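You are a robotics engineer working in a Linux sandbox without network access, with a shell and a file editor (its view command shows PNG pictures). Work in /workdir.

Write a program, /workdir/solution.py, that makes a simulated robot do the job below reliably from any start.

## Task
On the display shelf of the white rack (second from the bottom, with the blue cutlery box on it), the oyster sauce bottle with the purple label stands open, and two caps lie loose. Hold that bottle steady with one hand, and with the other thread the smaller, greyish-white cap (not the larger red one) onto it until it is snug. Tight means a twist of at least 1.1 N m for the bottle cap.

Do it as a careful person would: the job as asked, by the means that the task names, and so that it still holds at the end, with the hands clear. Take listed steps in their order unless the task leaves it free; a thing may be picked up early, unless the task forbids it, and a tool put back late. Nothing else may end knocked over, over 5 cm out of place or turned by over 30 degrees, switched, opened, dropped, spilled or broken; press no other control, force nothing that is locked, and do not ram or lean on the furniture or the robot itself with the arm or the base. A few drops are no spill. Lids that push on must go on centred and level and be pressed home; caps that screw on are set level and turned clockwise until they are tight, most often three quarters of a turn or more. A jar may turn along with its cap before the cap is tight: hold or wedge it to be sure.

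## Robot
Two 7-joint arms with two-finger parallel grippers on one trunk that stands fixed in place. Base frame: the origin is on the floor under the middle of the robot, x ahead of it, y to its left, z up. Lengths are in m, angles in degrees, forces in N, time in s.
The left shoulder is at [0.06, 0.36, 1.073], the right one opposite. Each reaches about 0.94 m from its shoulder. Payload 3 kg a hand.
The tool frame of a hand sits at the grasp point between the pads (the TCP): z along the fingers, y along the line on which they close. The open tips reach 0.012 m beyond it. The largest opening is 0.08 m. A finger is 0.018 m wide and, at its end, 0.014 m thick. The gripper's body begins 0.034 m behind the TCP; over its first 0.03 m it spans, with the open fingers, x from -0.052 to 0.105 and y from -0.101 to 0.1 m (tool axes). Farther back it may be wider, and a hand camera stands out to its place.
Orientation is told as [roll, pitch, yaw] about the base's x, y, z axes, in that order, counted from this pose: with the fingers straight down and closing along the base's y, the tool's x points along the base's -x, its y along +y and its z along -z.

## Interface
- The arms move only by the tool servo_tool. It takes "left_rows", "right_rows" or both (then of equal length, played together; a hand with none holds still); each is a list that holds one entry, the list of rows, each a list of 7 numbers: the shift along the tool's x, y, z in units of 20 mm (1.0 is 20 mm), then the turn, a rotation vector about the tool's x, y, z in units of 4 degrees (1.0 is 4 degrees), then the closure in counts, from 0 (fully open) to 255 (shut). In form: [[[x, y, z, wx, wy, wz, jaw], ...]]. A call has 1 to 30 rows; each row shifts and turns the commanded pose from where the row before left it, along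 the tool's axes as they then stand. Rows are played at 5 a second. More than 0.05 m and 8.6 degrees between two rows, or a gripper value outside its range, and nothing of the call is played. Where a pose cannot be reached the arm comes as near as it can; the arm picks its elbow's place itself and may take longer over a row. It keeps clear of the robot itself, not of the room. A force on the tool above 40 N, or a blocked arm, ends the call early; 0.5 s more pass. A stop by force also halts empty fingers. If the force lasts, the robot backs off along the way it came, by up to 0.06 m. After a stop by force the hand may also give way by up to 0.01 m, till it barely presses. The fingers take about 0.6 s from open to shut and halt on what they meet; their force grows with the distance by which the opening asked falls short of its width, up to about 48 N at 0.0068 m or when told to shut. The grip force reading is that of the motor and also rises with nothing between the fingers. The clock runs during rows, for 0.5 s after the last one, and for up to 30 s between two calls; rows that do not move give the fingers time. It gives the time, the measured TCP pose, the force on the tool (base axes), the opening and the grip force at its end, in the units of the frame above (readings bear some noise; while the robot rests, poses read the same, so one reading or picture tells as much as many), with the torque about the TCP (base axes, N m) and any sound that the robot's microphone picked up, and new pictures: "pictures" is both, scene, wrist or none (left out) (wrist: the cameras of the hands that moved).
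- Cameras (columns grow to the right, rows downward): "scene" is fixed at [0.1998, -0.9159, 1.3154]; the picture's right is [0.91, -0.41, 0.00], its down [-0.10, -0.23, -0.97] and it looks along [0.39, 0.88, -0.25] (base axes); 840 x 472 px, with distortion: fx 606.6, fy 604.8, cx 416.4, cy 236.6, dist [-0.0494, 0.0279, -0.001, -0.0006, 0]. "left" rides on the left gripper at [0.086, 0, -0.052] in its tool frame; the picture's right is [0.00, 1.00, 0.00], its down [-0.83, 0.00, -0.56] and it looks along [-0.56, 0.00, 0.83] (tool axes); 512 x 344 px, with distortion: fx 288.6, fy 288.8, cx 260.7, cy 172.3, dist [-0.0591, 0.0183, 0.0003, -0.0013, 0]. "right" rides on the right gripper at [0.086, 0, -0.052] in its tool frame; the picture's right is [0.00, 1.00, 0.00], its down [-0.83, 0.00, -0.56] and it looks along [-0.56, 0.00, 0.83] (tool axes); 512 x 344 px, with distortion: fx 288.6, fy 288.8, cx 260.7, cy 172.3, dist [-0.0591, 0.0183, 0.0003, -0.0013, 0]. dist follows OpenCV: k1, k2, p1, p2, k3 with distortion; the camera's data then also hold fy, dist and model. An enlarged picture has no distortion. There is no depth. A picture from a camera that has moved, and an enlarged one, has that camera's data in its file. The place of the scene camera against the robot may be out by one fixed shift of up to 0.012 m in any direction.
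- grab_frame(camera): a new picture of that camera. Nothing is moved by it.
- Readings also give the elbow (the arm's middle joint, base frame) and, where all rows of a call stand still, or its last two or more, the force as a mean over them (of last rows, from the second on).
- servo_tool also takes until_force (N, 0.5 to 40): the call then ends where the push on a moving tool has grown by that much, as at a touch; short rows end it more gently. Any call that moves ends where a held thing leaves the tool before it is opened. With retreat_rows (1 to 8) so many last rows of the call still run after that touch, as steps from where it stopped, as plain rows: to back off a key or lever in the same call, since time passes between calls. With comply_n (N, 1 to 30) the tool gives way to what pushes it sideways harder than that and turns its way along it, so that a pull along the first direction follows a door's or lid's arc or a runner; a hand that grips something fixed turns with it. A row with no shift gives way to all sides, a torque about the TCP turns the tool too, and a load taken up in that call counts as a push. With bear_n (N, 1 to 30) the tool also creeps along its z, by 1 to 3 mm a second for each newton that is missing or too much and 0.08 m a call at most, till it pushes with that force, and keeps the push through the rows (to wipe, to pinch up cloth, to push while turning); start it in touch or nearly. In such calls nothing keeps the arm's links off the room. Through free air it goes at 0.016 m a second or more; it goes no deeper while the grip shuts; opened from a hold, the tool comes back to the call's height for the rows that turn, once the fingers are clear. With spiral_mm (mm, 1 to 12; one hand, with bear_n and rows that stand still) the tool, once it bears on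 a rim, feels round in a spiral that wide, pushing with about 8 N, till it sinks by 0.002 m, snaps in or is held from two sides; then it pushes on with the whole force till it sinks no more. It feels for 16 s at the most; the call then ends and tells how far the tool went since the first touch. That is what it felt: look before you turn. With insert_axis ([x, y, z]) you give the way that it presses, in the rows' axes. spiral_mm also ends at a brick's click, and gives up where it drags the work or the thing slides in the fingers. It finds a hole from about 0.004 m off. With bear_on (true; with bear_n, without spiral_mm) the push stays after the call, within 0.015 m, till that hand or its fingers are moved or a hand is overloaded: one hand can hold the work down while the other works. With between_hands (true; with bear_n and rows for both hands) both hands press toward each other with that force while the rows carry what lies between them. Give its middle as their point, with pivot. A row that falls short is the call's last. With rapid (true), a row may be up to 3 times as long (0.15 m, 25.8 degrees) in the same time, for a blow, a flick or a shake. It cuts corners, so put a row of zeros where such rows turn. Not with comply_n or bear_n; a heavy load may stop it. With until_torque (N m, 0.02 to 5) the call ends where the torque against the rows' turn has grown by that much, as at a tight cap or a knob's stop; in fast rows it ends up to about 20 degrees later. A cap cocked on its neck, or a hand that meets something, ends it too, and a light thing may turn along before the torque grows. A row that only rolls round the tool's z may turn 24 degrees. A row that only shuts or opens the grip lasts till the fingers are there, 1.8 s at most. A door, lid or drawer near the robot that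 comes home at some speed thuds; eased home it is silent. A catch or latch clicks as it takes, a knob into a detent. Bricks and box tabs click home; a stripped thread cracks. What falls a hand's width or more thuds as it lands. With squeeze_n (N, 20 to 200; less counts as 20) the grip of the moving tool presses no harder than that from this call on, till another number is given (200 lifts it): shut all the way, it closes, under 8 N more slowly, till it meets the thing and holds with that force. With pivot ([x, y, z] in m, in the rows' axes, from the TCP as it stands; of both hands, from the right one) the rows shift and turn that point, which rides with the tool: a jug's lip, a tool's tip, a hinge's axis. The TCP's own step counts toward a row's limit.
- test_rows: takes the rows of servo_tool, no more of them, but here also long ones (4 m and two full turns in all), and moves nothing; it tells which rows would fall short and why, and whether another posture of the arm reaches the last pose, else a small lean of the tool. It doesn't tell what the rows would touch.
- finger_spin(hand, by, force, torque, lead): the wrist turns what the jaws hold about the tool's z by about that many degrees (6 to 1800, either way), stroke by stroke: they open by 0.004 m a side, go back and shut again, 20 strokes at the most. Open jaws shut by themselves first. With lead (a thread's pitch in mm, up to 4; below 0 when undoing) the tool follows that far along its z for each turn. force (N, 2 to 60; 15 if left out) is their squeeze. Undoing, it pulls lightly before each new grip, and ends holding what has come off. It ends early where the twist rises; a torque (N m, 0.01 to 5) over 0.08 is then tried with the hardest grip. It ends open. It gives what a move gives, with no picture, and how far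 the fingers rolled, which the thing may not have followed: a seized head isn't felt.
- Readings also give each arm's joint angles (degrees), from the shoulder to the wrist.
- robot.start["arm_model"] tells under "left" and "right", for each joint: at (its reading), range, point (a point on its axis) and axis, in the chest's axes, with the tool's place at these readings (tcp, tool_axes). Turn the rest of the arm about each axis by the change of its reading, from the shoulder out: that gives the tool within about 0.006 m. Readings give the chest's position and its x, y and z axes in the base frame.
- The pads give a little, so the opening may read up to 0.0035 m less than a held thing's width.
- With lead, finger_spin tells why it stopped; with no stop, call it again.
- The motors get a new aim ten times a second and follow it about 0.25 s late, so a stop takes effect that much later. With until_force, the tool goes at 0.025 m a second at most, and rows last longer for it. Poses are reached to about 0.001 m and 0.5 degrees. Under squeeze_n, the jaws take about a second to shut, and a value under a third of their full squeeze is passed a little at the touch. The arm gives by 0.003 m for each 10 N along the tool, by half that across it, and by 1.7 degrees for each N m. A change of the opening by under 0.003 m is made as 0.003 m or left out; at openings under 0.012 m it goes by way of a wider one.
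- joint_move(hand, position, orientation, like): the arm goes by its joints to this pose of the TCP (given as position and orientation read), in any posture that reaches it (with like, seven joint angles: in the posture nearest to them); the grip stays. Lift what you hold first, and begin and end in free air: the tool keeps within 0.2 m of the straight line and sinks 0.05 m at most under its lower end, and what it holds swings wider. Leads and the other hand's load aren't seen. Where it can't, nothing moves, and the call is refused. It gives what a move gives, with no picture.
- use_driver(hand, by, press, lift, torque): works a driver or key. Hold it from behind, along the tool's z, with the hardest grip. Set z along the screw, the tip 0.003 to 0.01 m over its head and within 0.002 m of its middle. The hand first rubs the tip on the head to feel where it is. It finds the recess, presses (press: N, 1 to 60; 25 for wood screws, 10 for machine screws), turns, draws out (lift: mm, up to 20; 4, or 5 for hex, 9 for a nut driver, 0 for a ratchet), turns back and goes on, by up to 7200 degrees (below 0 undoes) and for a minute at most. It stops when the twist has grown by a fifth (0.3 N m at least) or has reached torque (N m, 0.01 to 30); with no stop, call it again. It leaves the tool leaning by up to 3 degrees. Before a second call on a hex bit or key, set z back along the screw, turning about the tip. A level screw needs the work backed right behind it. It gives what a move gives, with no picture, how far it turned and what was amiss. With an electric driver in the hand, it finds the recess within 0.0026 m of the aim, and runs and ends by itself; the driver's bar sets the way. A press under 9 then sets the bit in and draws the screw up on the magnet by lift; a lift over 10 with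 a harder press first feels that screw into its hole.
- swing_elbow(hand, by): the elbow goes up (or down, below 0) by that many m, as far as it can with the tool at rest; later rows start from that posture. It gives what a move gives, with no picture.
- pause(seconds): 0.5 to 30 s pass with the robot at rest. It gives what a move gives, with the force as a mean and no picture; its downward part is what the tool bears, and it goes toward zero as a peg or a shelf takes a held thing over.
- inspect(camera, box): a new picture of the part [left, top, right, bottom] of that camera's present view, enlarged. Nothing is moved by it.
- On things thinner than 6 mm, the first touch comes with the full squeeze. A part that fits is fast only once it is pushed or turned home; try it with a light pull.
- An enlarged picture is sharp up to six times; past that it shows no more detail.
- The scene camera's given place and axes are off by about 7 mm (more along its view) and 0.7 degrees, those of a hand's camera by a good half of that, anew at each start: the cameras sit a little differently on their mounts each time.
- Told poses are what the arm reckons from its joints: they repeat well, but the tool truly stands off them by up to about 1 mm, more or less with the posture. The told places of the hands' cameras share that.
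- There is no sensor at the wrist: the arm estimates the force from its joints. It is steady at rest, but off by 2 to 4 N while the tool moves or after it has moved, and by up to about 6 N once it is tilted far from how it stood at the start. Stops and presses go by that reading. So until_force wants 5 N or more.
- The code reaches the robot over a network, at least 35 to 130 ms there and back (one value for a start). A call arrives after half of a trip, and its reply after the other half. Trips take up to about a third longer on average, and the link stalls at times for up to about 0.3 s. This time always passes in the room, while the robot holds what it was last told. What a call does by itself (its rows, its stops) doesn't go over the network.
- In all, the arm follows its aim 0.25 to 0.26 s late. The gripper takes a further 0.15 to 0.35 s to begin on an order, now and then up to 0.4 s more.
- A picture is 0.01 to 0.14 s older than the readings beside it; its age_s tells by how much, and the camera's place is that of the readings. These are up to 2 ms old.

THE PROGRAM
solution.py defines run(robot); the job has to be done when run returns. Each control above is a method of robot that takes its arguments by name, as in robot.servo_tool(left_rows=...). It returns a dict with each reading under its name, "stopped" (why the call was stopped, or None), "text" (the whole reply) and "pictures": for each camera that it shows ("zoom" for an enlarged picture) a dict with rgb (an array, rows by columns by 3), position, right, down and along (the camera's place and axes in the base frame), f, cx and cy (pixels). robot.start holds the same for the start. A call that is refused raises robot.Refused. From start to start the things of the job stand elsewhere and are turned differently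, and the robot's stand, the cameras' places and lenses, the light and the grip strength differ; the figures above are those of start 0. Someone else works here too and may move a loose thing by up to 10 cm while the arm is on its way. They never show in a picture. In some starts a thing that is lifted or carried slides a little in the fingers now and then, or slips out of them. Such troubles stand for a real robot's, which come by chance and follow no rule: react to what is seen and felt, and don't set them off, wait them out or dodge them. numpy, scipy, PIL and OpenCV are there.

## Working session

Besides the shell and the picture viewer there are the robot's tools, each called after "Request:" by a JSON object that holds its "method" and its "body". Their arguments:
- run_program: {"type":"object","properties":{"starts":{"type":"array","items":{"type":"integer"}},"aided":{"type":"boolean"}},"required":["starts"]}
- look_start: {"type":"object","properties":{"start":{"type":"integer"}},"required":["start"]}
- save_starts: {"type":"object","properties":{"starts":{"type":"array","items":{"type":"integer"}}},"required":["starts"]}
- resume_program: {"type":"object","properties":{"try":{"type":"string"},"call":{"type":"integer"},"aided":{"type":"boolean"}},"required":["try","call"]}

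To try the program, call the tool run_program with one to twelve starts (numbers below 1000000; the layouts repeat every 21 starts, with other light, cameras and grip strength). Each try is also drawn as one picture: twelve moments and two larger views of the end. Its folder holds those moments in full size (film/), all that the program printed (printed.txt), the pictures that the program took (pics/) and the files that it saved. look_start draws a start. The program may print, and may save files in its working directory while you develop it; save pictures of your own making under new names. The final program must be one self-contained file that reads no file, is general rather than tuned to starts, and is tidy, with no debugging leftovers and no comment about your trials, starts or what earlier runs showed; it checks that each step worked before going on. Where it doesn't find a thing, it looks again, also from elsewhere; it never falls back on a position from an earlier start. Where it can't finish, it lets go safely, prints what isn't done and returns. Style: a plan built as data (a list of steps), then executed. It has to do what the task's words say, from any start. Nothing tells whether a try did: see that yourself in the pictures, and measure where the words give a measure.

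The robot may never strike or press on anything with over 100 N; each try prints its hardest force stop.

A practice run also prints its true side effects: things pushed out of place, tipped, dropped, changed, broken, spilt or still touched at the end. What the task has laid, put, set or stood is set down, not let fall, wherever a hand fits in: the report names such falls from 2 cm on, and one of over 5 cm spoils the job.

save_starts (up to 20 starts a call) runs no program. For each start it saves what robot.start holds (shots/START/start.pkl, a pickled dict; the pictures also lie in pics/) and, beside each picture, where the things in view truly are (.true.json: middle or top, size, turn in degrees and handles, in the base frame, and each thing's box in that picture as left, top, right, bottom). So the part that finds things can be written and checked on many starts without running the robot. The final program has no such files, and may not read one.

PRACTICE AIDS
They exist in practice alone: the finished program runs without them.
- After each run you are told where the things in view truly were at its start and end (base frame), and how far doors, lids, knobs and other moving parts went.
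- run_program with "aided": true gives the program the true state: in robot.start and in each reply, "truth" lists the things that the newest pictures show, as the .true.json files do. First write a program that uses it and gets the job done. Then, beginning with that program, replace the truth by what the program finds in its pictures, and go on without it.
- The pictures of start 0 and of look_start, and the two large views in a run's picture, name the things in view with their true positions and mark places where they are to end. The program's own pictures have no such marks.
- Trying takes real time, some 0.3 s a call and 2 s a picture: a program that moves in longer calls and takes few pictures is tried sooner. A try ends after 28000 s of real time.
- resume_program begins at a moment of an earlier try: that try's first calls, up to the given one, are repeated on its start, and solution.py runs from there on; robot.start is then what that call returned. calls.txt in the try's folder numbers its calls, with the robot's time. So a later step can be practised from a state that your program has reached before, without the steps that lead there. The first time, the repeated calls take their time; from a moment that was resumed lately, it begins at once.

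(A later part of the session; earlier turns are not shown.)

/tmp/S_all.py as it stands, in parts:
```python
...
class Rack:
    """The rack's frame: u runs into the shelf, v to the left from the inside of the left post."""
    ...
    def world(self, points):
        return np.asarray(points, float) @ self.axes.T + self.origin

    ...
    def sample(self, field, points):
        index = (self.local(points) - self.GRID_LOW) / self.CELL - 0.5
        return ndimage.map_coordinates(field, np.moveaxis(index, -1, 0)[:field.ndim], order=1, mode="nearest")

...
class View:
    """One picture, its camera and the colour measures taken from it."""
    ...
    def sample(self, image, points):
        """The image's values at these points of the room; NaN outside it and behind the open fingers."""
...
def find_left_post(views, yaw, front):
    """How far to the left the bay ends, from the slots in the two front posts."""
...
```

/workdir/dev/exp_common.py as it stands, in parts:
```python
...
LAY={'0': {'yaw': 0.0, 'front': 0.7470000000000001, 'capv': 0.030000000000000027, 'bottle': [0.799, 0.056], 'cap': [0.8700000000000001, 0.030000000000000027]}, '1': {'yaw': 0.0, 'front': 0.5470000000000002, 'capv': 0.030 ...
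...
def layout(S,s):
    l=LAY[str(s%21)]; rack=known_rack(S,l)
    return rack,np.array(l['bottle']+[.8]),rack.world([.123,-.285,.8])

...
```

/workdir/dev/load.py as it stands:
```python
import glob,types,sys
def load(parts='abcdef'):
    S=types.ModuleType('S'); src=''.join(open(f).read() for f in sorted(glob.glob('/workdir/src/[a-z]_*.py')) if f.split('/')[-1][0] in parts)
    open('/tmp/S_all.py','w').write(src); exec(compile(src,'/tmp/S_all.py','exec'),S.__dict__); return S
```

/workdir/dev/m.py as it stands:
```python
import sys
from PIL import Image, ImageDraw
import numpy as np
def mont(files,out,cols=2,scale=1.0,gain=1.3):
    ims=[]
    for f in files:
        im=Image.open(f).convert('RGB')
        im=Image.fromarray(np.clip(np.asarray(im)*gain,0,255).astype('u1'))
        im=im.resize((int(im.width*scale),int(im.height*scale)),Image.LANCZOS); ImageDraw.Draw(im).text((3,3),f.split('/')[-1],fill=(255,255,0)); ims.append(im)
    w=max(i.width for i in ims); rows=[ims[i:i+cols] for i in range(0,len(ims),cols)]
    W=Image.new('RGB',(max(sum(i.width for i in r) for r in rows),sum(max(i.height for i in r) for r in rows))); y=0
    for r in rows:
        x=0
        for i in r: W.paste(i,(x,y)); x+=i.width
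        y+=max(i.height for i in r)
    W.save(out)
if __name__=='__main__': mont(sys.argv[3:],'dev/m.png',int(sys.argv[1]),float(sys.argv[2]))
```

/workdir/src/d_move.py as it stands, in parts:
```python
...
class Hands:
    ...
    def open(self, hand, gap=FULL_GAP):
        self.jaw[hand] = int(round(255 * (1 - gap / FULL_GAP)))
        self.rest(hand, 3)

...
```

Request:
{"method": "run_program", "body": {"starts": [33,34,35,36,37,38,39,40,41], "aided": true}}

```text
start 33: the program ran to its end; ended at 12 s after 13 calls; force stops 1, the hardest at 42 N; side effects: none; picture: runs/016_start33/film.png
truly, at the start (base frame, m): oyster sauce bottle middle [0.779, 0.097, 0.89], turned 92.0 degrees; magnetic price tag middle [0.497, 0.2, 1.215], turned -90.0 degrees; magnetic price tag middle [0.497, -0.036, 1.215], turned -90.0 degrees; magnetic price tag middle [0.497, -0.204, 1.215], turned -90.0 degrees; magnetic price tag middle [0.497, 0.082, 1.215], turned -90.0 degrees; light soy sauce bottle middle [0.585, 0.196, 1.357], turned -77.0 degrees; dark soy sauce bottle middle [0.588, 0.085, 1.357], turned -89.0 degrees; oyster sauce bottle middle [0.586, -0.158, 1.326], turned -100.0 degrees; rice vinegar bottle middle [0.584, -0.04, 1.357], turned -77.0 degrees; oyster sauce bottle middle [0.583, -0.271, 1.326], turned -89.0 degrees; magnetic price tag middle [0.497, -0.39, 1.215], turned -90.0 degrees; dark soy sauce bottle middle [0.695, 0.079, 1.357], turned -92.0 degrees; rice vinegar bottle middle [0.692, -0.039, 1.357], turned -87.0 degrees; sugar jar middle [0.589, -0.391, 1.283], turned -88.0 degrees; display cutlery box lid middle [0.686, 0.226, 0.868], turned to -0.0 degrees (shut 0.0, open 110.0); magnetic price tag middle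 [0.497, 0.002, 0.772], turned -90.0 degrees
truly, at the end (base frame, m): oyster sauce bottle middle [0.779, 0.097, 0.89], turned 92.0 degrees; magnetic price tag middle [0.497, -0.39, 1.215], turned -90.0 degrees; magnetic price tag middle [0.497, -0.508, 1.215], turned -90.0 degrees; magnetic price tag middle [0.497, -0.204, 1.215], turned -90.0 degrees; magnetic price tag middle [0.497, 0.2, 1.215], turned -90.0 degrees; magnetic price tag middle [0.497, 0.082, 1.215], turned -90.0 degrees; jar lid middle [0.658, -0.499, 0.932], turned -104.0 degrees; magnetic price tag middle [0.497, -0.036, 1.215], turned -90.0 degrees; jar lid middle [0.65, -0.426, 0.888], turned -92.0 degrees; jar lid middle [0.57, -0.3, 0.81], turned -90.0 degrees; msg seasoning jar middle [0.658, -0.499, 0.871], turned -104.0 degrees; sugar jar middle [0.65, -0.426, 0.847], turned -92.0 degrees
truly, parts that move: display cutlery box lid turns from 0 (shut) to 110 (open) degrees: -0 at the start, -0 to -0 on the way, -0 at the end
left 0.42 sc 1.77 -0.1 -0.0 72 [  3. -52. -13. 147.  -2.  67. -25.] 2
STOP stopped (left hand): the force on the tool passed its limit at 42 N (the readings are from after the stop); the commanded pose is now the measured one
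right -0.08 sc 1.75 -0.1 -0.0 72 [ 22. -33.  18. 134.  -1.  62.  35.] 2
right -0.25 sc 1.76 -0.1 -0.0 72 [ 13. -49.   4. 147.   2.  64.   5.] 2
right -0.42 sc 1.77 -0.1 0.0 72 [  3. -52. -13. 147.  -2.  67. -25.] 2
left 0.08 sc 1.75 -0.1 0.0 72 [ 22. -33.  18. 134.  -1.  62.  35.] 2
left 0.25 sc 1.76 -0.1 0.0 72 [ 13. -49.   4. 147.   2.  64.   5.] 2
left 0.42 sc 1.77 -0.1 -0.0 72 [  3. -52. -13. 147.  -2.  67. -25.] 2
t 12.3

start 34: the program ran to its end; ended at 21 s after 17 calls; force stops 0; side effects: none; picture: runs/016_start34/film.png
truly, at the start (base frame, m): oyster sauce bottle middle [0.632, -0.472, 0.89], turned 68.0 degrees; jar lid middle [0.289, -0.924, 0.932], turned -149.0 degrees; jar lid middle [0.335, -0.867, 0.888], turned -137.0 degrees; jar lid middle [0.368, -0.721, 0.81], turned -135.0 degrees; sugar jar middle [0.335, -0.867, 0.847], turned -137.0 degrees; msg seasoning jar middle [0.289, -0.924, 0.871], turned -149.0 degrees; magnetic price tag middle [0.329, -0.657, 0.762], turned -135.0 degrees
truly, at the end (base frame, m): oyster sauce bottle middle [0.632, -0.472, 0.89], turned 68.0 degrees; magnetic price tag middle [0.169, -0.817, 1.215], turned -135.0 degrees; magnetic price tag middle [0.253, -0.733, 1.215], turned -135.0 degrees; magnetic price tag middle [0.67, -0.316, 1.215], turned -135.0 degrees; magnetic price tag middle [0.586, -0.399, 1.215], turned -135.0 degrees; jar lid middle [0.289, -0.924, 0.932], turned -149.0 degrees; jar lid middle [0.335, -0.867, 0.888], turned -137.0 degrees; magnetic price tag middle [0.503, -0.483, 1.215], turned -135.0 degrees; msg seasoning jar middle [0.289, -0.924, 0.871], turned -149.0 degrees; sugar jar middle [0.335, -0.867, 0.847], turned -137.0 degrees
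truly, parts that move: display cutlery box lid turns from 0 (shut) to 110 (open) degrees: -0 at the start, -0 to -0 on the way, -0 at the end
left 0.42 sc 1.13 -0.14 -0.0 72 [ 20.  38.  25.  52.  -8.  76. -25.] 2
right -0.08 sc 1.12 -0.1 -0.0 72 [-19. -54.   1. 149.  -7.  68.  25.] 4
right -0.25 sc 1.65 -0.1 -0.0 72 [-18. -67. -24. 151. -23.  76.   5.] 2
right -0.42 sc 1.77 -0.1 0.0 72 [-26. -62. -41. 140. -28.  78. -25.] 2
left 0.08 sc 1.03 -0.14 0.04 72 [ 44.  40.  28.  49. -22.  76.  15.] 2
left 0.25 sc 1.14 -0.1 0.0 66 [38. 39. 17. 52. -9. 67. -5.] 2
left 0.42 sc 1.13 -0.14 -0.0 72 [ 20.  38.  25.  52.  -8.  76. -25.] 2
t 21.4

start 35: the program ran to its end; ended at 14 s after 14 calls; force stops 0; side effects: none; picture: runs/016_start35/film.png
truly, at the start (base frame, m): oyster sauce bottle middle [0.819, -0.136, 0.89], turned 176.0 degrees; magnetic price tag middle [0.447, 0.114, 1.215], turned -90.0 degrees; magnetic price tag middle [0.447, 0.232, 1.215], turned -90.0 degrees; magnetic price tag middle [0.447, -0.24, 1.215], turned -90.0 degrees; magnetic price tag middle [0.447, -0.054, 1.215], turned -90.0 degrees; magnetic price tag middle [0.447, 0.35, 1.215], turned -90.0 degrees; sugar jar middle [0.539, -0.241, 1.283], turned -88.0 degrees; magnetic price tag middle [0.447, -0.358, 1.215], turned -90.0 degrees; rice vinegar bottle middle [0.534, 0.11, 1.357], turned -77.0 degrees; dark soy sauce bottle middle [0.538, 0.235, 1.357], turned -89.0 degrees; msg seasoning jar middle [0.533, -0.358, 1.307], turned -85.0 degrees; light soy sauce bottle middle [0.535, 0.346, 1.357], turned -77.0 degrees; rice vinegar bottle middle [0.642, 0.111, 1.357], turned -87.0 degrees; dark soy sauce bottle middle [0.645, 0.229, 1.357], turned -92.0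 degrees; magnetic price tag middle [0.447, -0.476, 1.215], turned -90.0 degrees; jar lid middle [0.608, -0.349, 0.932], turned -104.0 degrees
truly, at the end (base frame, m): oyster sauce bottle middle [0.819, -0.136, 0.89], turned 176.0 degrees; magnetic price tag middle [0.447, -0.476, 1.215], turned -90.0 degrees; magnetic price tag middle [0.447, -0.358, 1.215], turned -90.0 degrees; magnetic price tag middle [0.447, 0.35, 1.215], turned -90.0 degrees; magnetic price tag middle [0.447, -0.24, 1.215], turned -90.0 degrees; bamboo salt jar middle [0.533, -0.473, 1.29], turned -77.0 degrees; magnetic price tag middle [0.447, 0.232, 1.215], turned -90.0 degrees; msg seasoning jar middle [0.533, -0.358, 1.307], turned -85.0 degrees; sugar jar middle [0.539, -0.241, 1.283], turned -88.0 degrees; msg seasoning jar middle [0.643, -0.36, 1.307], turned -91.0 degrees; spray bottle box middle [0.55, -0.62, 1.352], turned -87.0 degrees; magnetic price tag middle [0.447, 0.114, 1.215], turned -90.0 degrees; jar lid middle [0.644, -0.479, 1.336], turned -83.0 degrees; sugar jar middle [0.648, -0.238, 1.283], turned -90.0 degrees; oyster sauce bottle middle [0.533, -0.121, 1.326], turned -89.0 degrees; magnetic price tag middle [0.447, -0.054, 1.215], turned -90.0 degrees
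truly, parts that move: display carton flap turns from 0 (shut) to 170 (open) degrees: -0 at the start, -0 to -0 on the way, -0 at the end
left 0.42 sc 1.60 -0.1 -0.0 72 [ 14. -66. -20. 152. -14.  76. -15.] 2
right -0.08 sc 1.69 -0.1 -0.0 72 [ 21. -42.  23. 139.   5.  66.  35.] 2
right -0.25 sc 1.56 -0.1 -0.0 72 [ 13. -61.   7. 152.   5.  70.   5.] 2
right -0.42 sc 1.57 -0.1 0.0 72 [  1. -63. -12. 152.  -3.  74. -25.] 2
left 0.08 sc 1.75 -0.1 0.0 72 [ 21. -42.  23. 139.   5.  66.  35.] 2
left 0.25 sc 1.56 -0.1 0.0 72 [ 13. -61.   7. 152.   5.  70.   5.] 2
left 0.42 sc 1.57 -0.1 -0.0 72 [  1. -63. -12. 152.  -4.  74. -25.] 2
t 14.3

start 36: the program ran to its end; ended at 14 s after 14 calls; force stops 0; side effects: none; picture: runs/016_start36/film.png
truly, at the start (base frame, m): oyster sauce bottle middle [0.792, -0.066, 0.89], turned -53.0 degrees; magnetic price tag middle [0.447, -0.254, 1.215], turned -90.0 degrees; oyster sauce bottle middle [0.536, -0.208, 1.326], turned -100.0 degrees; rice vinegar bottle middle [0.534, -0.09, 1.357], turned -77.0 degrees; oyster sauce bottle middle [0.533, -0.321, 1.326], turned -89.0 degrees; magnetic price tag middle [0.447, -0.44, 1.215], turned -90.0 degrees; dark soy sauce bottle middle [0.538, 0.035, 1.357], turned -89.0 degrees; oyster sauce bottle middle [0.645, -0.204, 1.326], turned -90.0 degrees; sugar jar middle [0.539, -0.441, 1.283], turned -88.0 degrees; rice vinegar bottle middle [0.642, -0.089, 1.357], turned -87.0 degrees; dark soy sauce bottle middle [0.645, 0.029, 1.357], turned -92.0 degrees; magnetic price tag middle [0.447, -0.048, 0.772], turned -90.0 degrees; jar lid middle [0.52, -0.35, 0.81], turned -90.0 degrees; display cutlery box lid middle [0.636, 0.176, 0.868], turned to -0.0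 degrees (shut 0.0, open 110.0); bottle cap middle [0.57, -0.07, 0.807], turned -90.0 degrees; magnetic price tag middle [0.447, -0.332, 0.762], turned -90.0 degrees
truly, at the end (base frame, m): oyster sauce bottle middle [0.792, -0.066, 0.89], turned -53.0 degrees; magnetic price tag middle [0.447, -0.44, 1.215], turned -90.0 degrees; magnetic price tag middle [0.447, -0.558, 1.215], turned -90.0 degrees; magnetic price tag middle [0.447, -0.254, 1.215], turned -90.0 degrees; sugar jar middle [0.539, -0.441, 1.283], turned -88.0 degrees; magnetic price tag middle [0.447, 0.15, 1.215], turned -90.0 degrees; jar lid middle [0.608, -0.549, 0.932], turned -104.0 degrees; magnetic price tag middle [0.447, 0.032, 1.215], turned -90.0 degrees; jar lid middle [0.6, -0.476, 0.888], turned -92.0 degrees; jar lid middle [0.52, -0.35, 0.81], turned -90.0 degrees; sugar jar middle [0.6, -0.476, 0.847], turned -92.0 degrees
truly, parts that move: display cutlery box lid turns from 0 (shut) to 110 (open) degrees: -0 at the start, -0 to -0 on the way, -0 at the end
left 0.42 sc 1.62 -0.1 -0.0 72 [ 14. -65. -20. 151. -14.  75. -15.] 3
right -0.08 sc 1.75 -0.1 -0.0 72 [ 21. -41.  23. 139.   4.  65.  35.] 2
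right -0.25 sc 1.58 -0.1 -0.0 72 [ 13. -60.   7. 152.   4.  70.   5.] 2
right -0.42 sc 1.59 -0.1 0.0 72 [  1. -62. -12. 152.  -3.  74. -25.] 2
left 0.08 sc 1.75 -0.1 0.0 72 [ 21. -41.  23. 139.   5.  65.  35.] 2
left 0.25 sc 1.58 -0.1 0.0 72 [ 13. -60.   7. 152.   5.  70.   5.] 2
left 0.42 sc 1.59 -0.1 -0.0 72 [  1. -62. -12. 152.  -3.  74. -25.] 2
t 14.4

start 37: the program ran to its end; ended at 14 s after 14 calls; force stops 0; side effects: none; picture: runs/016_start37/film.png
truly, at the start (base frame, m): oyster sauce bottle middle [0.802, -0.007, 0.89], turned 155.0 degrees; magnetic price tag middle [0.547, -0.254, 1.215], turned -90.0 degrees; magnetic price tag middle [0.547, -0.086, 1.215], turned -90.0 degrees; oyster sauce bottle middle [0.636, -0.208, 1.326], turned -100.0 degrees; magnetic price tag middle [0.547, -0.44, 1.215], turned -90.0 degrees; oyster sauce bottle middle [0.633, -0.321, 1.326], turned -89.0 degrees; light soy sauce bottle middle [0.635, 0.146, 1.357], turned -77.0 degrees; rice vinegar bottle middle [0.634, -0.09, 1.357], turned -77.0 degrees; dark soy sauce bottle middle [0.638, 0.035, 1.357], turned -89.0 degrees; sugar jar middle [0.639, -0.441, 1.283], turned -88.0 degrees; oyster sauce bottle middle [0.745, -0.204, 1.326], turned -90.0 degrees; rice vinegar bottle middle [0.742, -0.089, 1.357], turned -87.0 degrees; display cutlery box lid middle [0.736, 0.176, 0.868], turned to -0.0 degrees (shut 0.0, open 110.0); dark soy sauce bottle middle [0.745, 0.029, 1.357], turned -92.0 degrees; jar lid middle [0.62, -0.35, 0.81], turned -90.0 degrees; magnetic price tag middle [0.547, -0.048, 0.772], turned -90.0 degrees
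truly, at the end (base frame, m): oyster sauce bottle middle [0.802, -0.007, 0.89], turned 155.0 degrees; magnetic price tag middle [0.547, -0.44, 1.215], turned -90.0 degrees; magnetic price tag middle [0.547, -0.558, 1.215], turned -90.0 degrees; magnetic price tag middle [0.547, -0.254, 1.215], turned -90.0 degrees; magnetic price tag middle [0.547, 0.15, 1.215], turned -90.0 degrees; magnetic price tag middle [0.547, -0.086, 1.215], turned -90.0 degrees; jar lid middle [0.708, -0.549, 0.932], turned -104.0 degrees; jar lid middle [0.7, -0.476, 0.888], turned -92.0 degrees; magnetic price tag middle [0.547, 0.032, 1.215], turned -90.0 degrees; jar lid middle [0.62, -0.35, 0.81], turned -90.0 degrees; sugar jar middle [0.7, -0.476, 0.847], turned -92.0 degrees
truly, parts that move: display cutlery box lid turns from 0 (shut) to 110 (open) degrees: -0 at the start, -0 to -0 on the way, -0 at the end
left 0.42 sc 1.77 -0.1 -0.0 72 [  5. -42. -14. 142.  -2.  63. -25.] 2
right -0.08 sc 1.75 -0.1 -0.0 72 [ 25. -24.  13. 129.  -5.  60.  35.] 2
right -0.25 sc 1.76 -0.1 -0.0 72 [ 15. -39.   1. 142.  -1.  60.   5.] 2
right -0.42 sc 1.77 -0.1 0.0 72 [  5. -42. -14. 141.  -1.  63. -25.] 2
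left 0.08 sc 1.75 -0.1 0.0 72 [  0. -30.  32. 129.   8.  60.  25.] 2
left 0.25 sc 1.76 -0.1 0.0 72 [ -3. -42.  15. 142.  12.  61.  -5.] 2
left 0.42 sc 1.77 -0.1 -0.0 72 [-13. -41.  -0. 142.  10.  64. -35.] 2
t 14.1

start 38: the program ran to its end; ended at 13 s after 13 calls; force stops 0; side effects: none; picture: runs/016_start38/film.png
truly, at the start (base frame, m): oyster sauce bottle middle [0.571, -0.085, 0.89], turned 177.0 degrees; magnetic price tag middle [0.547, -0.154, 1.215], turned -90.0 degrees; magnetic price tag middle [0.547, -0.34, 1.215], turned -90.0 degrees; oyster sauce bottle middle [0.633, -0.221, 1.326], turned -89.0 degrees; dark soy sauce bottle middle [0.638, 0.135, 1.357], turned -89.0 degrees; light soy sauce bottle middle [0.635, 0.246, 1.357], turned -77.0 degrees; sugar jar middle [0.639, -0.341, 1.283], turned -88.0 degrees; magnetic price tag middle [0.547, -0.458, 1.215], turned -90.0 degrees; oyster sauce bottle middle [0.636, -0.108, 1.326], turned -100.0 degrees; jar lid middle [0.639, -0.341, 1.324], turned -88.0 degrees; rice vinegar bottle middle [0.634, 0.01, 1.357], turned -77.0 degrees; bottle cap middle [0.633, -0.221, 1.413], turned -89.0 degrees; msg seasoning jar middle [0.633, -0.458, 1.307], turned -85.0 degrees; dark soy sauce bottle middle [0.745, 0.129, 1.357], turned -92.0 degrees; light soy sauce bottle middle [0.746, 0.253, 1.357], turned -93.0 degrees; bottle cap middle [0.636, -0.108, 1.413], turned -100.0 degrees
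truly, at the end (base frame, m): oyster sauce bottle middle [0.571, -0.085, 0.89], turned 177.0 degrees; magnetic price tag middle [0.547, -0.458, 1.215], turned -90.0 degrees; magnetic price tag middle [0.547, -0.34, 1.215], turned -90.0 degrees; magnetic price tag middle [0.547, -0.576, 1.215], turned -90.0 degrees; magnetic price tag middle [0.547, 0.25, 1.215], turned -90.0 degrees; msg seasoning jar middle [0.633, -0.458, 1.307], turned -85.0 degrees; sugar jar middle [0.639, -0.341, 1.283], turned -88.0 degrees; jar lid middle [0.639, -0.341, 1.324], turned -88.0 degrees; bamboo salt jar middle [0.633, -0.573, 1.29], turned -77.0 degrees; jar lid middle [0.633, -0.458, 1.368], turned -85.0 degrees; jar lid middle [0.633, -0.573, 1.336], turned -77.0 degrees; oyster sauce bottle middle [0.633, -0.221, 1.326], turned -89.0 degrees; magnetic price tag middle [0.547, 0.132, 1.215], turned -90.0 degrees; msg seasoning jar middle [0.743, -0.46, 1.307], turned -91.0 degrees; sugar jar middle [0.748, -0.338, 1.283], turned -90.0 degrees; jar lid middle [0.743, -0.46, 1.368], turned -91.0 degrees
left 0.42 sc 1.77 -0.1 -0.0 72 [  5. -43. -13. 142.  -2.  63. -25.] 2
right -0.08 sc 1.75 -0.1 -0.0 72 [ 24. -25.  13. 130.  -5.  60.  35.] 2
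right -0.25 sc 1.76 -0.1 -0.0 72 [ 15. -41.   2. 142.  -0.  60.   5.] 2
right -0.42 sc 1.77 -0.1 0.0 72 [  5. -43. -13. 142.  -2.  63. -25.] 2
left 0.08 sc 1.75 -0.1 0.0 72 [  1. -30.  32. 130.   8.  60.  25.] 2
left 0.25 sc 1.76 -0.1 0.0 72 [ -3. -42.  15. 142.  12.  61.  -5.] 2
left 0.42 sc 1.77 -0.1 -0.0 72 [-13. -41.  -0. 142.  10.  64. -35.] 2
t 13.4

start 39: the program ran to its end; ended at 16 s after 14 calls; force stops 0; side effects: none; picture: runs/016_start39/film.png
truly, at the start (base frame, m): oyster sauce bottle middle [0.872, -0.081, 0.89], turned -180.0 degrees; magnetic price tag middle [0.497, -0.19, 1.215], turned -90.0 degrees; magnetic price tag middle [0.497, 0.164, 1.215], turned -90.0 degrees; magnetic price tag middle [0.497, -0.308, 1.215], turned -90.0 degrees; sugar jar middle [0.588, -0.191, 1.283], turned -88.0 degrees; magnetic price tag middle [0.497, -0.004, 1.215], turned -90.0 degrees; magnetic price tag middle [0.497, 0.282, 1.215], turned -90.0 degrees; jar lid middle [0.588, -0.191, 1.324], turned -88.0 degrees; msg seasoning jar middle [0.583, -0.308, 1.307], turned -85.0 degrees; magnetic price tag middle [0.497, -0.426, 1.215], turned -90.0 degrees; rice vinegar bottle middle [0.584, 0.16, 1.357], turned -77.0 degrees; oyster sauce bottle middle [0.586, 0.042, 1.326], turned -100.0 degrees; sugar jar middle [0.698, -0.188, 1.283], turned -90.0 degrees; bamboo salt jar middle [0.583, -0.423, 1.29], turned -77.0 degrees; msg seasoning jar middle [0.692, -0.31, 1.307], turned -91.0 degrees; jar lid middle [0.698, -0.188, 1.324], turned -90.0 degrees
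truly, at the end (base frame, m): oyster sauce bottle middle [0.872, -0.081, 0.89], turned -180.0 degrees; magnetic price tag middle [0.497, -0.426, 1.215], turned -90.0 degrees; magnetic price tag middle [0.497, 0.4, 1.215], turned -90.0 degrees; magnetic price tag middle [0.497, -0.308, 1.215], turned -90.0 degrees; magnetic price tag middle [0.497, 0.282, 1.215], turned -90.0 degrees; light soy sauce bottle middle [0.585, 0.396, 1.357], turned -77.0 degrees; magnetic price tag middle [0.497, -0.19, 1.215], turned -90.0 degrees; dark soy sauce bottle middle [0.588, 0.284, 1.357], turned -89.0 degrees; magnetic price tag middle [0.497, 0.164, 1.215], turned -90.0 degrees; sugar jar middle [0.588, -0.191, 1.283], turned -88.0 degrees; rice vinegar bottle middle [0.584, 0.16, 1.357], turned -77.0 degrees; dark soy sauce bottle middle [0.695, 0.279, 1.357], turned -92.0 degrees; jar lid middle [0.658, -0.299, 0.932], turned -104.0 degrees; display carton flap middle [0.753, -0.515, 1.034], turned to -0.0 degrees (shut 0.0, open 170.0); oyster sauce bottle middle [0.583, -0.071, 1.326], turned -89.0 degrees; rice vinegar bottle middle [0.692, 0.16, 1.357], turned -87.0 degrees
truly, parts that move: display carton flap turns from 0 (shut) to 170 (open) degrees: -0 at the start, -0 to -0 on the way, -0 at the end
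left 0.42 sc 1.77 -0.1 -0.0 72 [ 16. -57. -22. 147. -14.  70. -15.] 2
right -0.08 sc 1.75 -0.1 -0.0 72 [ 22. -33.  19. 135.  -0.  62.  35.] 2
right -0.25 sc 1.76 -0.1 -0.0 72 [ 14. -50.   5. 148.   2.  65.   5.] 2
right -0.42 sc 1.77 -0.1 0.0 72 [  3. -52. -13. 148.  -2.  68. -25.] 2
left 0.08 sc 1.75 -0.1 0.0 72 [ 21. -34.  19. 135.   0.  62.  35.] 2
left 0.25 sc 1.76 -0.1 0.0 72 [ 13. -51.   5. 148.   2.  65.   5.] 2
left 0.42 sc 1.77 -0.1 -0.0 72 [  2. -53. -13. 148.  -3.  68. -25.] 2
t 15.8

start 40: the program ran to its end; ended at 18 s after 14 calls; force stops 0; side effects: none; picture: runs/016_start40/film.png
truly, at the start (base frame, m): oyster sauce bottle middle [0.934, -0.132, 0.89], turned 59.0 degrees; magnetic price tag middle [0.547, 0.15, 1.215], turned -90.0 degrees; magnetic price tag middle [0.547, 0.032, 1.215], turned -90.0 degrees; magnetic price tag middle [0.547, -0.254, 1.215], turned -90.0 degrees; magnetic price tag middle [0.547, -0.086, 1.215], turned -90.0 degrees; light soy sauce bottle middle [0.635, 0.146, 1.357], turned -77.0 degrees; magnetic price tag middle [0.547, -0.44, 1.215], turned -90.0 degrees; oyster sauce bottle middle [0.636, -0.208, 1.326], turned -100.0 degrees; oyster sauce bottle middle [0.633, -0.321, 1.326], turned -89.0 degrees; sugar jar middle [0.638, -0.441, 1.283], turned -88.0 degrees; magnetic price tag middle [0.547, -0.558, 1.215], turned -90.0 degrees; oyster sauce bottle middle [0.745, -0.204, 1.326], turned -90.0 degrees; sugar jar middle [0.748, -0.438, 1.283], turned -90.0 degrees; display cutlery box lid middle [0.736, 0.175, 0.868], turned to -0.0 degrees (shut 0.0, open 110.0); magnetic price tag middle [0.547, -0.048, 0.772], turned -90.0 degrees; jar lid middle [0.62, -0.35, 0.81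], turned -90.0 degrees
truly, at the end (base frame, m): oyster sauce bottle middle [0.934, -0.132, 0.89], turned 59.0 degrees; magnetic price tag middle [0.547, -0.44, 1.215], turned -90.0 degrees; magnetic price tag middle [0.547, -0.558, 1.215], turned -90.0 degrees; magnetic price tag middle [0.547, -0.254, 1.215], turned -90.0 degrees; magnetic price tag middle [0.547, 0.15, 1.215], turned -90.0 degrees; light soy sauce bottle middle [0.635, 0.146, 1.357], turned -77.0 degrees; magnetic price tag middle [0.547, -0.086, 1.215], turned -90.0 degrees; jar lid middle [0.708, -0.549, 0.932], turned -104.0 degrees; magnetic price tag middle [0.547, 0.032, 1.215], turned -90.0 degrees; jar lid middle [0.7, -0.476, 0.888], turned -92.0 degrees; rice vinegar bottle middle [0.634, -0.09, 1.357], turned -77.0 degrees; light soy sauce bottle middle [0.746, 0.153, 1.357], turned -93.0 degrees; jar lid middle [0.62, -0.35, 0.81], turned -90.0 degrees; dark soy sauce bottle middle [0.638, 0.034, 1.357], turned -89.0 degrees; sugar jar middle [0.7, -0.476, 0.847], turned -92.0 degrees
truly, parts that move: display cutlery box lid turns from 0 (shut) to 110 (open) degrees: -0 at the start, -0 to -0 on the way, -0 at the end
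left 0.42 sc 1.77 -0.1 -0.0 72 [  6. -41. -14. 141.  -1.  63. -25.] 3
right -0.08 sc 1.75 -0.1 -0.0 72 [  0. -30.  32. 129.   8.  60.  25.] 2
right -0.25 sc 1.76 -0.1 -0.0 72 [ -3. -42.  15. 142.  12.  61.  -5.] 2
right -0.42 sc 1.77 -0.1 0.0 72 [-13. -41.  -0. 142.  10.  64. -35.] 2
left 0.08 sc 1.75 -0.1 0.0 72 [  0. -28.  33. 128.   8.  60.  25.] 2
left 0.25 sc 1.76 -0.1 0.0 72 [ -2. -40.  15. 141.  11.  61.  -5.] 2
left 0.42 sc 1.77 -0.1 -0.0 72 [-12. -39.   0. 141.  11.  64. -35.] 2
t 17.9

start 41: the program ran to its end; ended at 18 s after 15 calls; force stops 0; side effects: none; picture: runs/016_start41/film.png
truly, at the start (base frame, m): oyster sauce bottle middle [0.738, -0.029, 0.89], turned -27.0 degrees; magnetic price tag middle [0.697, -0.39, 1.215], turned -90.0 degrees; magnetic price tag middle [0.697, 0.2, 1.215], turned -90.0 degrees; oyster sauce bottle middle [0.783, -0.271, 1.326], turned -89.0 degrees; magnetic price tag middle [0.697, -0.036, 1.215], turned -90.0 degrees; oyster sauce bottle middle [0.786, -0.158, 1.326], turned -100.0 degrees; magnetic price tag middle [0.697, 0.082, 1.215], turned -90.0 degrees; rice vinegar bottle middle [0.784, -0.04, 1.357], turned -77.0 degrees; oyster sauce bottle middle [0.895, -0.154, 1.326], turned -90.0 degrees; light soy sauce bottle middle [0.785, 0.196, 1.357], turned -77.0 degrees; dark soy sauce bottle middle [0.788, 0.084, 1.357], turned -89.0 degrees; jar lid middle [0.77, -0.3, 0.81], turned -90.0 degrees; jar lid middle [0.85, -0.426, 0.888], turned -92.0 degrees; light soy sauce bottle middle [0.896, 0.203, 1.357], turned -93.0 degrees; jar lid middle [0.858, -0.499, 0.932], turned -104.0 degrees; magnetic price tag middle [0.697, -0.282, 0.762], turned -90.0 degrees
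truly, at the end (base frame, m): oyster sauce bottle middle [0.738, -0.029, 0.89], turned -27.0 degrees; magnetic price tag middle [0.697, -0.39, 1.215], turned -90.0 degrees; magnetic price tag middle [0.697, -0.508, 1.215], turned -90.0 degrees; magnetic price tag middle [0.697, -0.204, 1.215], turned -90.0 degrees; magnetic price tag middle [0.697, 0.2, 1.215], turned -90.0 degrees; light soy sauce bottle middle [0.785, 0.196, 1.357], turned -77.0 degrees; magnetic price tag middle [0.697, 0.082, 1.215], turned -90.0 degrees; jar lid middle [0.858, -0.499, 0.932], turned -104.0 degrees; light soy sauce bottle middle [0.896, 0.203, 1.357], turned -93.0 degrees; magnetic price tag middle [0.697, -0.036, 1.215], turned -90.0 degrees; jar lid middle [0.85, -0.426, 0.888], turned -92.0 degrees; dark soy sauce bottle middle [0.788, 0.084, 1.357], turned -89.0 degrees; jar lid middle [0.77, -0.3, 0.81], turned -90.0 degrees; msg seasoning jar middle [0.858, -0.499, 0.871], turned -104.0 degrees; rice vinegar bottle middle [0.784, -0.04, 1.357], turned -77.0 degrees; sugar jar middle [0.85, -0.426, 0.847], turned -92.0 degrees
truly, parts that move: display cutlery box lid turns from 0 (shut) to 110 (open) degrees: -0 at the start, -0 to -0 on the way, -0 at the end
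left 0.42 sc 1.77 -0.1 -0.0 72 [ 21. -16. -27. 120.   1.  58. -25.] 2
right -0.08 sc 1.75 -0.1 -0.0 72 [-37.  -6.  64. 108.  -2.  59.  25.] 2
right -0.25 sc 1.56 -0.1 -0.0 72 [-45. -22.  49. 119.  22.  59. -15.] 2
right -0.42 sc 1.77 -0.1 0.0 72 [-63. -21.  47. 119.  29.  64. -45.] 2
left 0.08 sc 1.75 -0.1 0.04 72 [ 44.  -6. -17. 112. -10.  58.  25.] 2
left 0.25 sc 1.76 -0.1 0.0 72 [ 33. -14. -19. 120.  -6.  56.   5.] 2
left 0.42 sc 1.77 -0.1 -0.0 72 [ 21. -16. -27. 120.   1.  58. -25.] 2
t 18.2
```

```bash
cd /workdir; cat runs/016_start33/calls.txt | cut -c1-260 | head -4; python3 - <<'E'
import pickle
d=pickle.load(open('runs/016_start33/survey.pkl','rb'))
s=d['start']; print(s['left_position'],s['left_joint angles'],s['left_elbow'],s['right_position'],d['front'],d['yaw']); print(d['shots'][0]['pose'][0],d['shots'][0]['q'])
E
python3 dev/m.py 2 1 runs/016_start33/pics/000_scene.png runs/016_start33/pics/00[0-3]_left.png runs/016_start33/film/0[01]*; ls runs/016_start33/film
```

```text
1 3.1 s joint_move
2 3.2 s grab_frame
3 4.3 s joint_move
4 4.4 s grab_frame
[0.4579, 0.2348, 1.217] [7.8, -25.9, 7.7, 123.3, 3.2, 82.5, 14.2] [-0.0049, 0.3579, 1.3932] [0.3933, -0.1182, 1.1782] 0.4960000000000002 0.0
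[0.4556 0.249  1.2168] {'left': array([  8. , -27.3,   6.6, 124.6,   1.6,  82. ,   9.4]), 'right': array([ 28.1, -27. ,   6.5, 129.9,   3. ,  76.9,  33.2])}
00_0s.png
01_0s.png
02_6s.png
03_6s.png
04_6s.png
05_6s.png
06_12s.png
07_12s.png
08_12s.png
09_12s.png
10_12s.png
11_12s.png
```

View /workdir/dev/m.png

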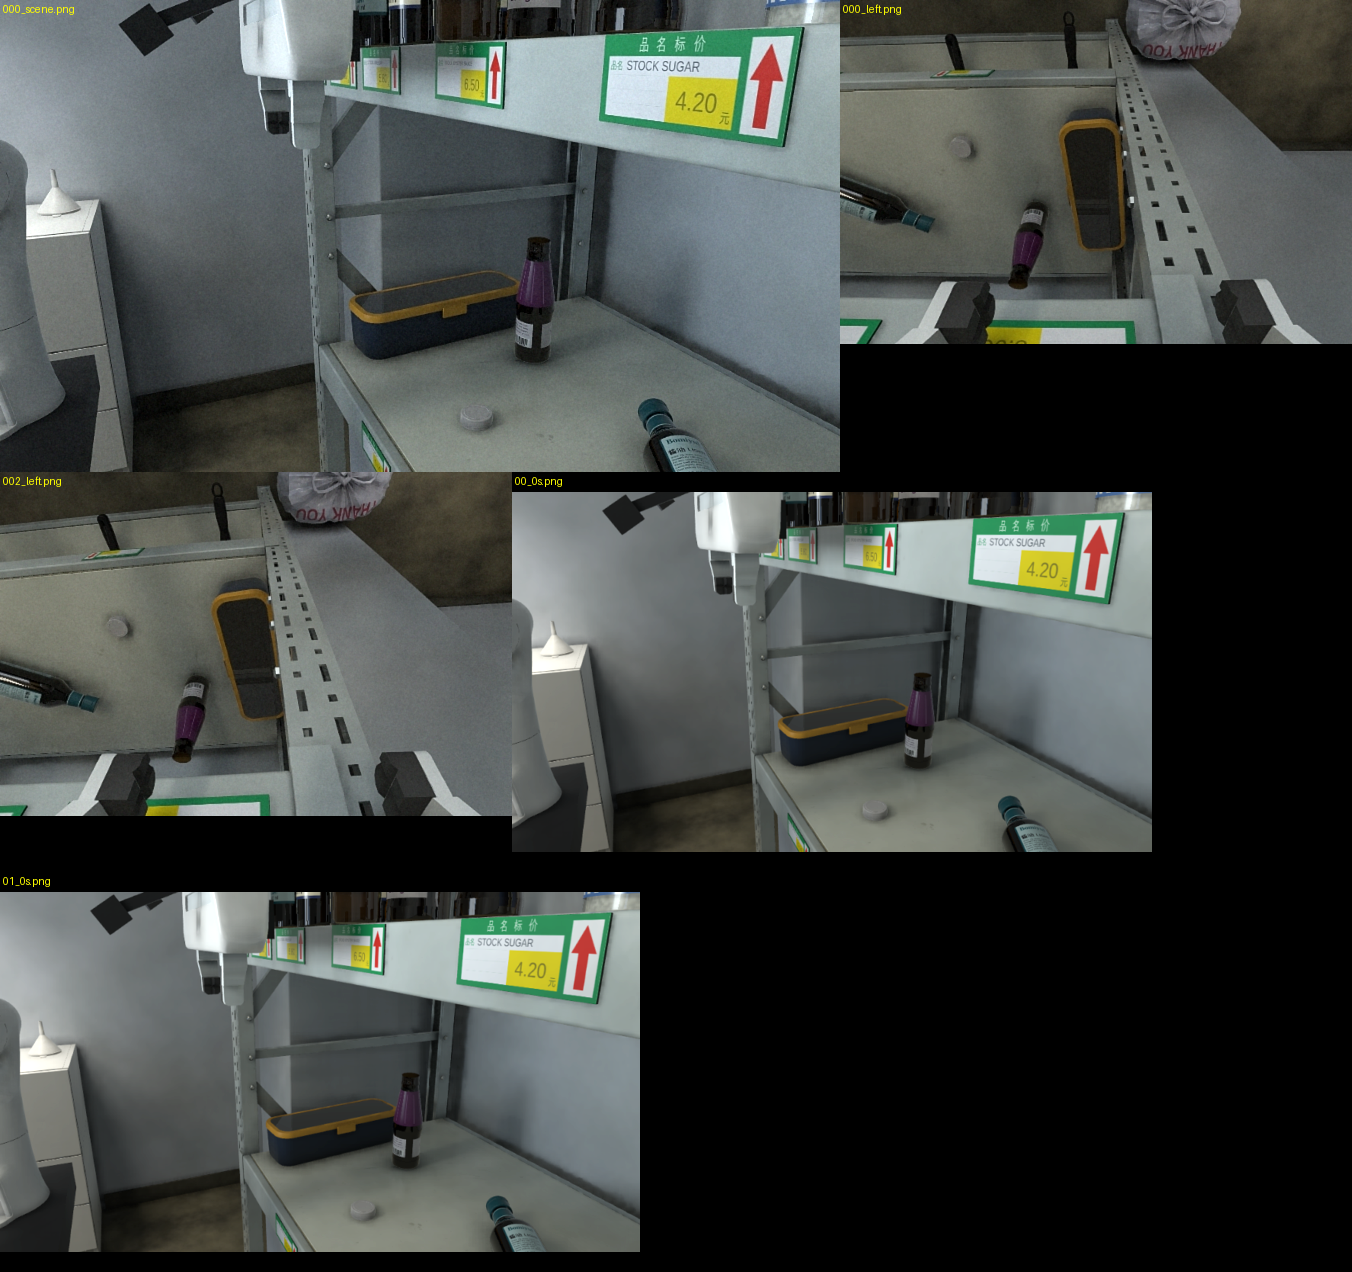

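```bash
cd /workdir; cat > dev/sv.py <<'E'
import glob,pickle,numpy as np,sys
from load import load; from known import *
np.set_printoptions(suppress=True,linewidth=200,precision=1)
def survey(S,s):
    d=pickle.load(open(sorted(glob.glob(f'/workdir/runs/*_start{s}/survey.pkl'))[-1],'rb'))
    d['views']=[S.View(x['picture'],d['shifts'][x['hand']]) for x in d['shots']]
    d['first']=[S.View(d['start']['pictures'][h],d['shifts'][h]) for h in S.OTHER]
    l=LAY[str(s%21)]
    if s%21==10: l['capv']=-.02
    d['l']=l; d['true']=layout(S,s); return d
E
cat > dev/t1.py <<'E'
from sv import *
import time
S=load('abc')
for s in range(21,42):
    d=survey(S,s); t=time.time()
    a=S.find_left_post(d['views'],d['yaw'],d['front']); b=S.find_left_post(d['views']+d['first'],d['yaw'],d['front']); L=d['l']['capv']+.285
    print(s,'%.3f %.3f %.3f | %.3f %.3f %.3f'%(a[0]-L,a[1],a[2],b[0]-L,b[1],b[2]),'yaw %.2f front %.3f'%(d['yaw']-d['l']['yaw'],d['front']-d['l']['front']),'%.1f'%(time.time()-t))
E
cd dev; python3 t1.py
```

```text
21 -0.008 0.091 0.024 | -0.008 0.145 0.033 yaw 0.25 front -0.003 0.3
22 -0.003 0.096 0.022 | -0.003 0.129 0.047 yaw 0.00 front -0.001 0.3
23 -0.008 0.083 0.033 | -0.008 0.118 0.036 yaw 0.50 front 0.003 0.3
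24 0.005 0.144 0.028 | 0.005 0.163 0.030 yaw -0.25 front 0.001 0.3
25 -0.008 0.088 0.016 | -0.008 0.110 0.022 yaw 0.25 front -0.001 0.3
26 -0.005 0.119 0.018 | -0.005 0.174 0.020 yaw 0.25 front -0.003 0.3
27 -0.003 0.069 0.020 | -0.005 0.101 0.025 yaw -0.25 front -0.005 0.3
28 -0.005 0.142 0.027 | -0.005 0.170 0.029 yaw 0.25 front -0.001 0.3
29 -0.003 0.082 0.030 | -0.003 0.102 0.031 yaw 0.25 front 0.001 0.3
30 -0.008 0.037 0.024 | -0.010 0.056 0.032 yaw 0.00 front -0.007 0.3
31 -0.003 0.112 0.016 | -0.003 0.126 0.018 yaw 0.00 front -0.003 0.3
32 -0.000 0.111 0.022 | -0.000 0.162 0.026 yaw 0.00 front -0.003 0.3
33 -0.003 0.115 0.026 | -0.003 0.155 0.034 yaw 0.00 front -0.001 0.3
34 -0.003 0.120 0.019 | -0.003 0.159 0.021 yaw 0.00 front -0.003 0.3
35 -0.005 0.069 0.015 | -0.005 0.084 0.022 yaw 0.00 front -0.007 0.3
36 -0.000 0.112 0.012 | -0.000 0.133 0.018 yaw 0.00 front -0.003 0.3
37 -0.008 0.134 0.029 | -0.008 0.159 0.031 yaw 0.25 front -0.001 0.3
38 -0.008 0.088 0.026 | -0.008 0.111 0.044 yaw 0.00 front -0.005 0.3
39 -0.003 0.037 0.022 | -0.020 0.058 0.026 yaw 0.25 front -0.007 0.3
40 -0.000 0.140 0.021 | -0.000 0.167 0.026 yaw -0.50 front 0.001 0.3
41 0.002 0.123 0.031 | 0.002 0.160 0.044 yaw 0.00 front -0.003 0.3
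```

```bash
cd /workdir; cat > dev/t2.py <<'E'
from sv import *
import cv2
from PIL import Image
S=load('abc')
rows=[]
for s in (21,23,35,30,33,39):
    d=survey(S,s); rack=S.Rack(d['yaw'],d['front'],d['l']['capv']+.28)
    u,v=np.meshgrid(np.arange(.52,-.03,-.002),np.arange(.05,-.75,-.002),indexing='ij')
    row=[]
    for w in d['views'][1:5]:
        pts=rack.world(np.stack([u,v,.8+0*u],-1))
        im=np.stack([np.nan_to_num(w.sample(w.rgb[...,c],pts)) for c in range(3)],-1)
        row.append(im)
    rows.append(np.hstack(row))
Image.fromarray(np.clip(np.vstack(rows)*1.3,0,255).astype('u1')).save('m.png')
E
cd dev; python3 t2.py
```

```text
(no output)
```

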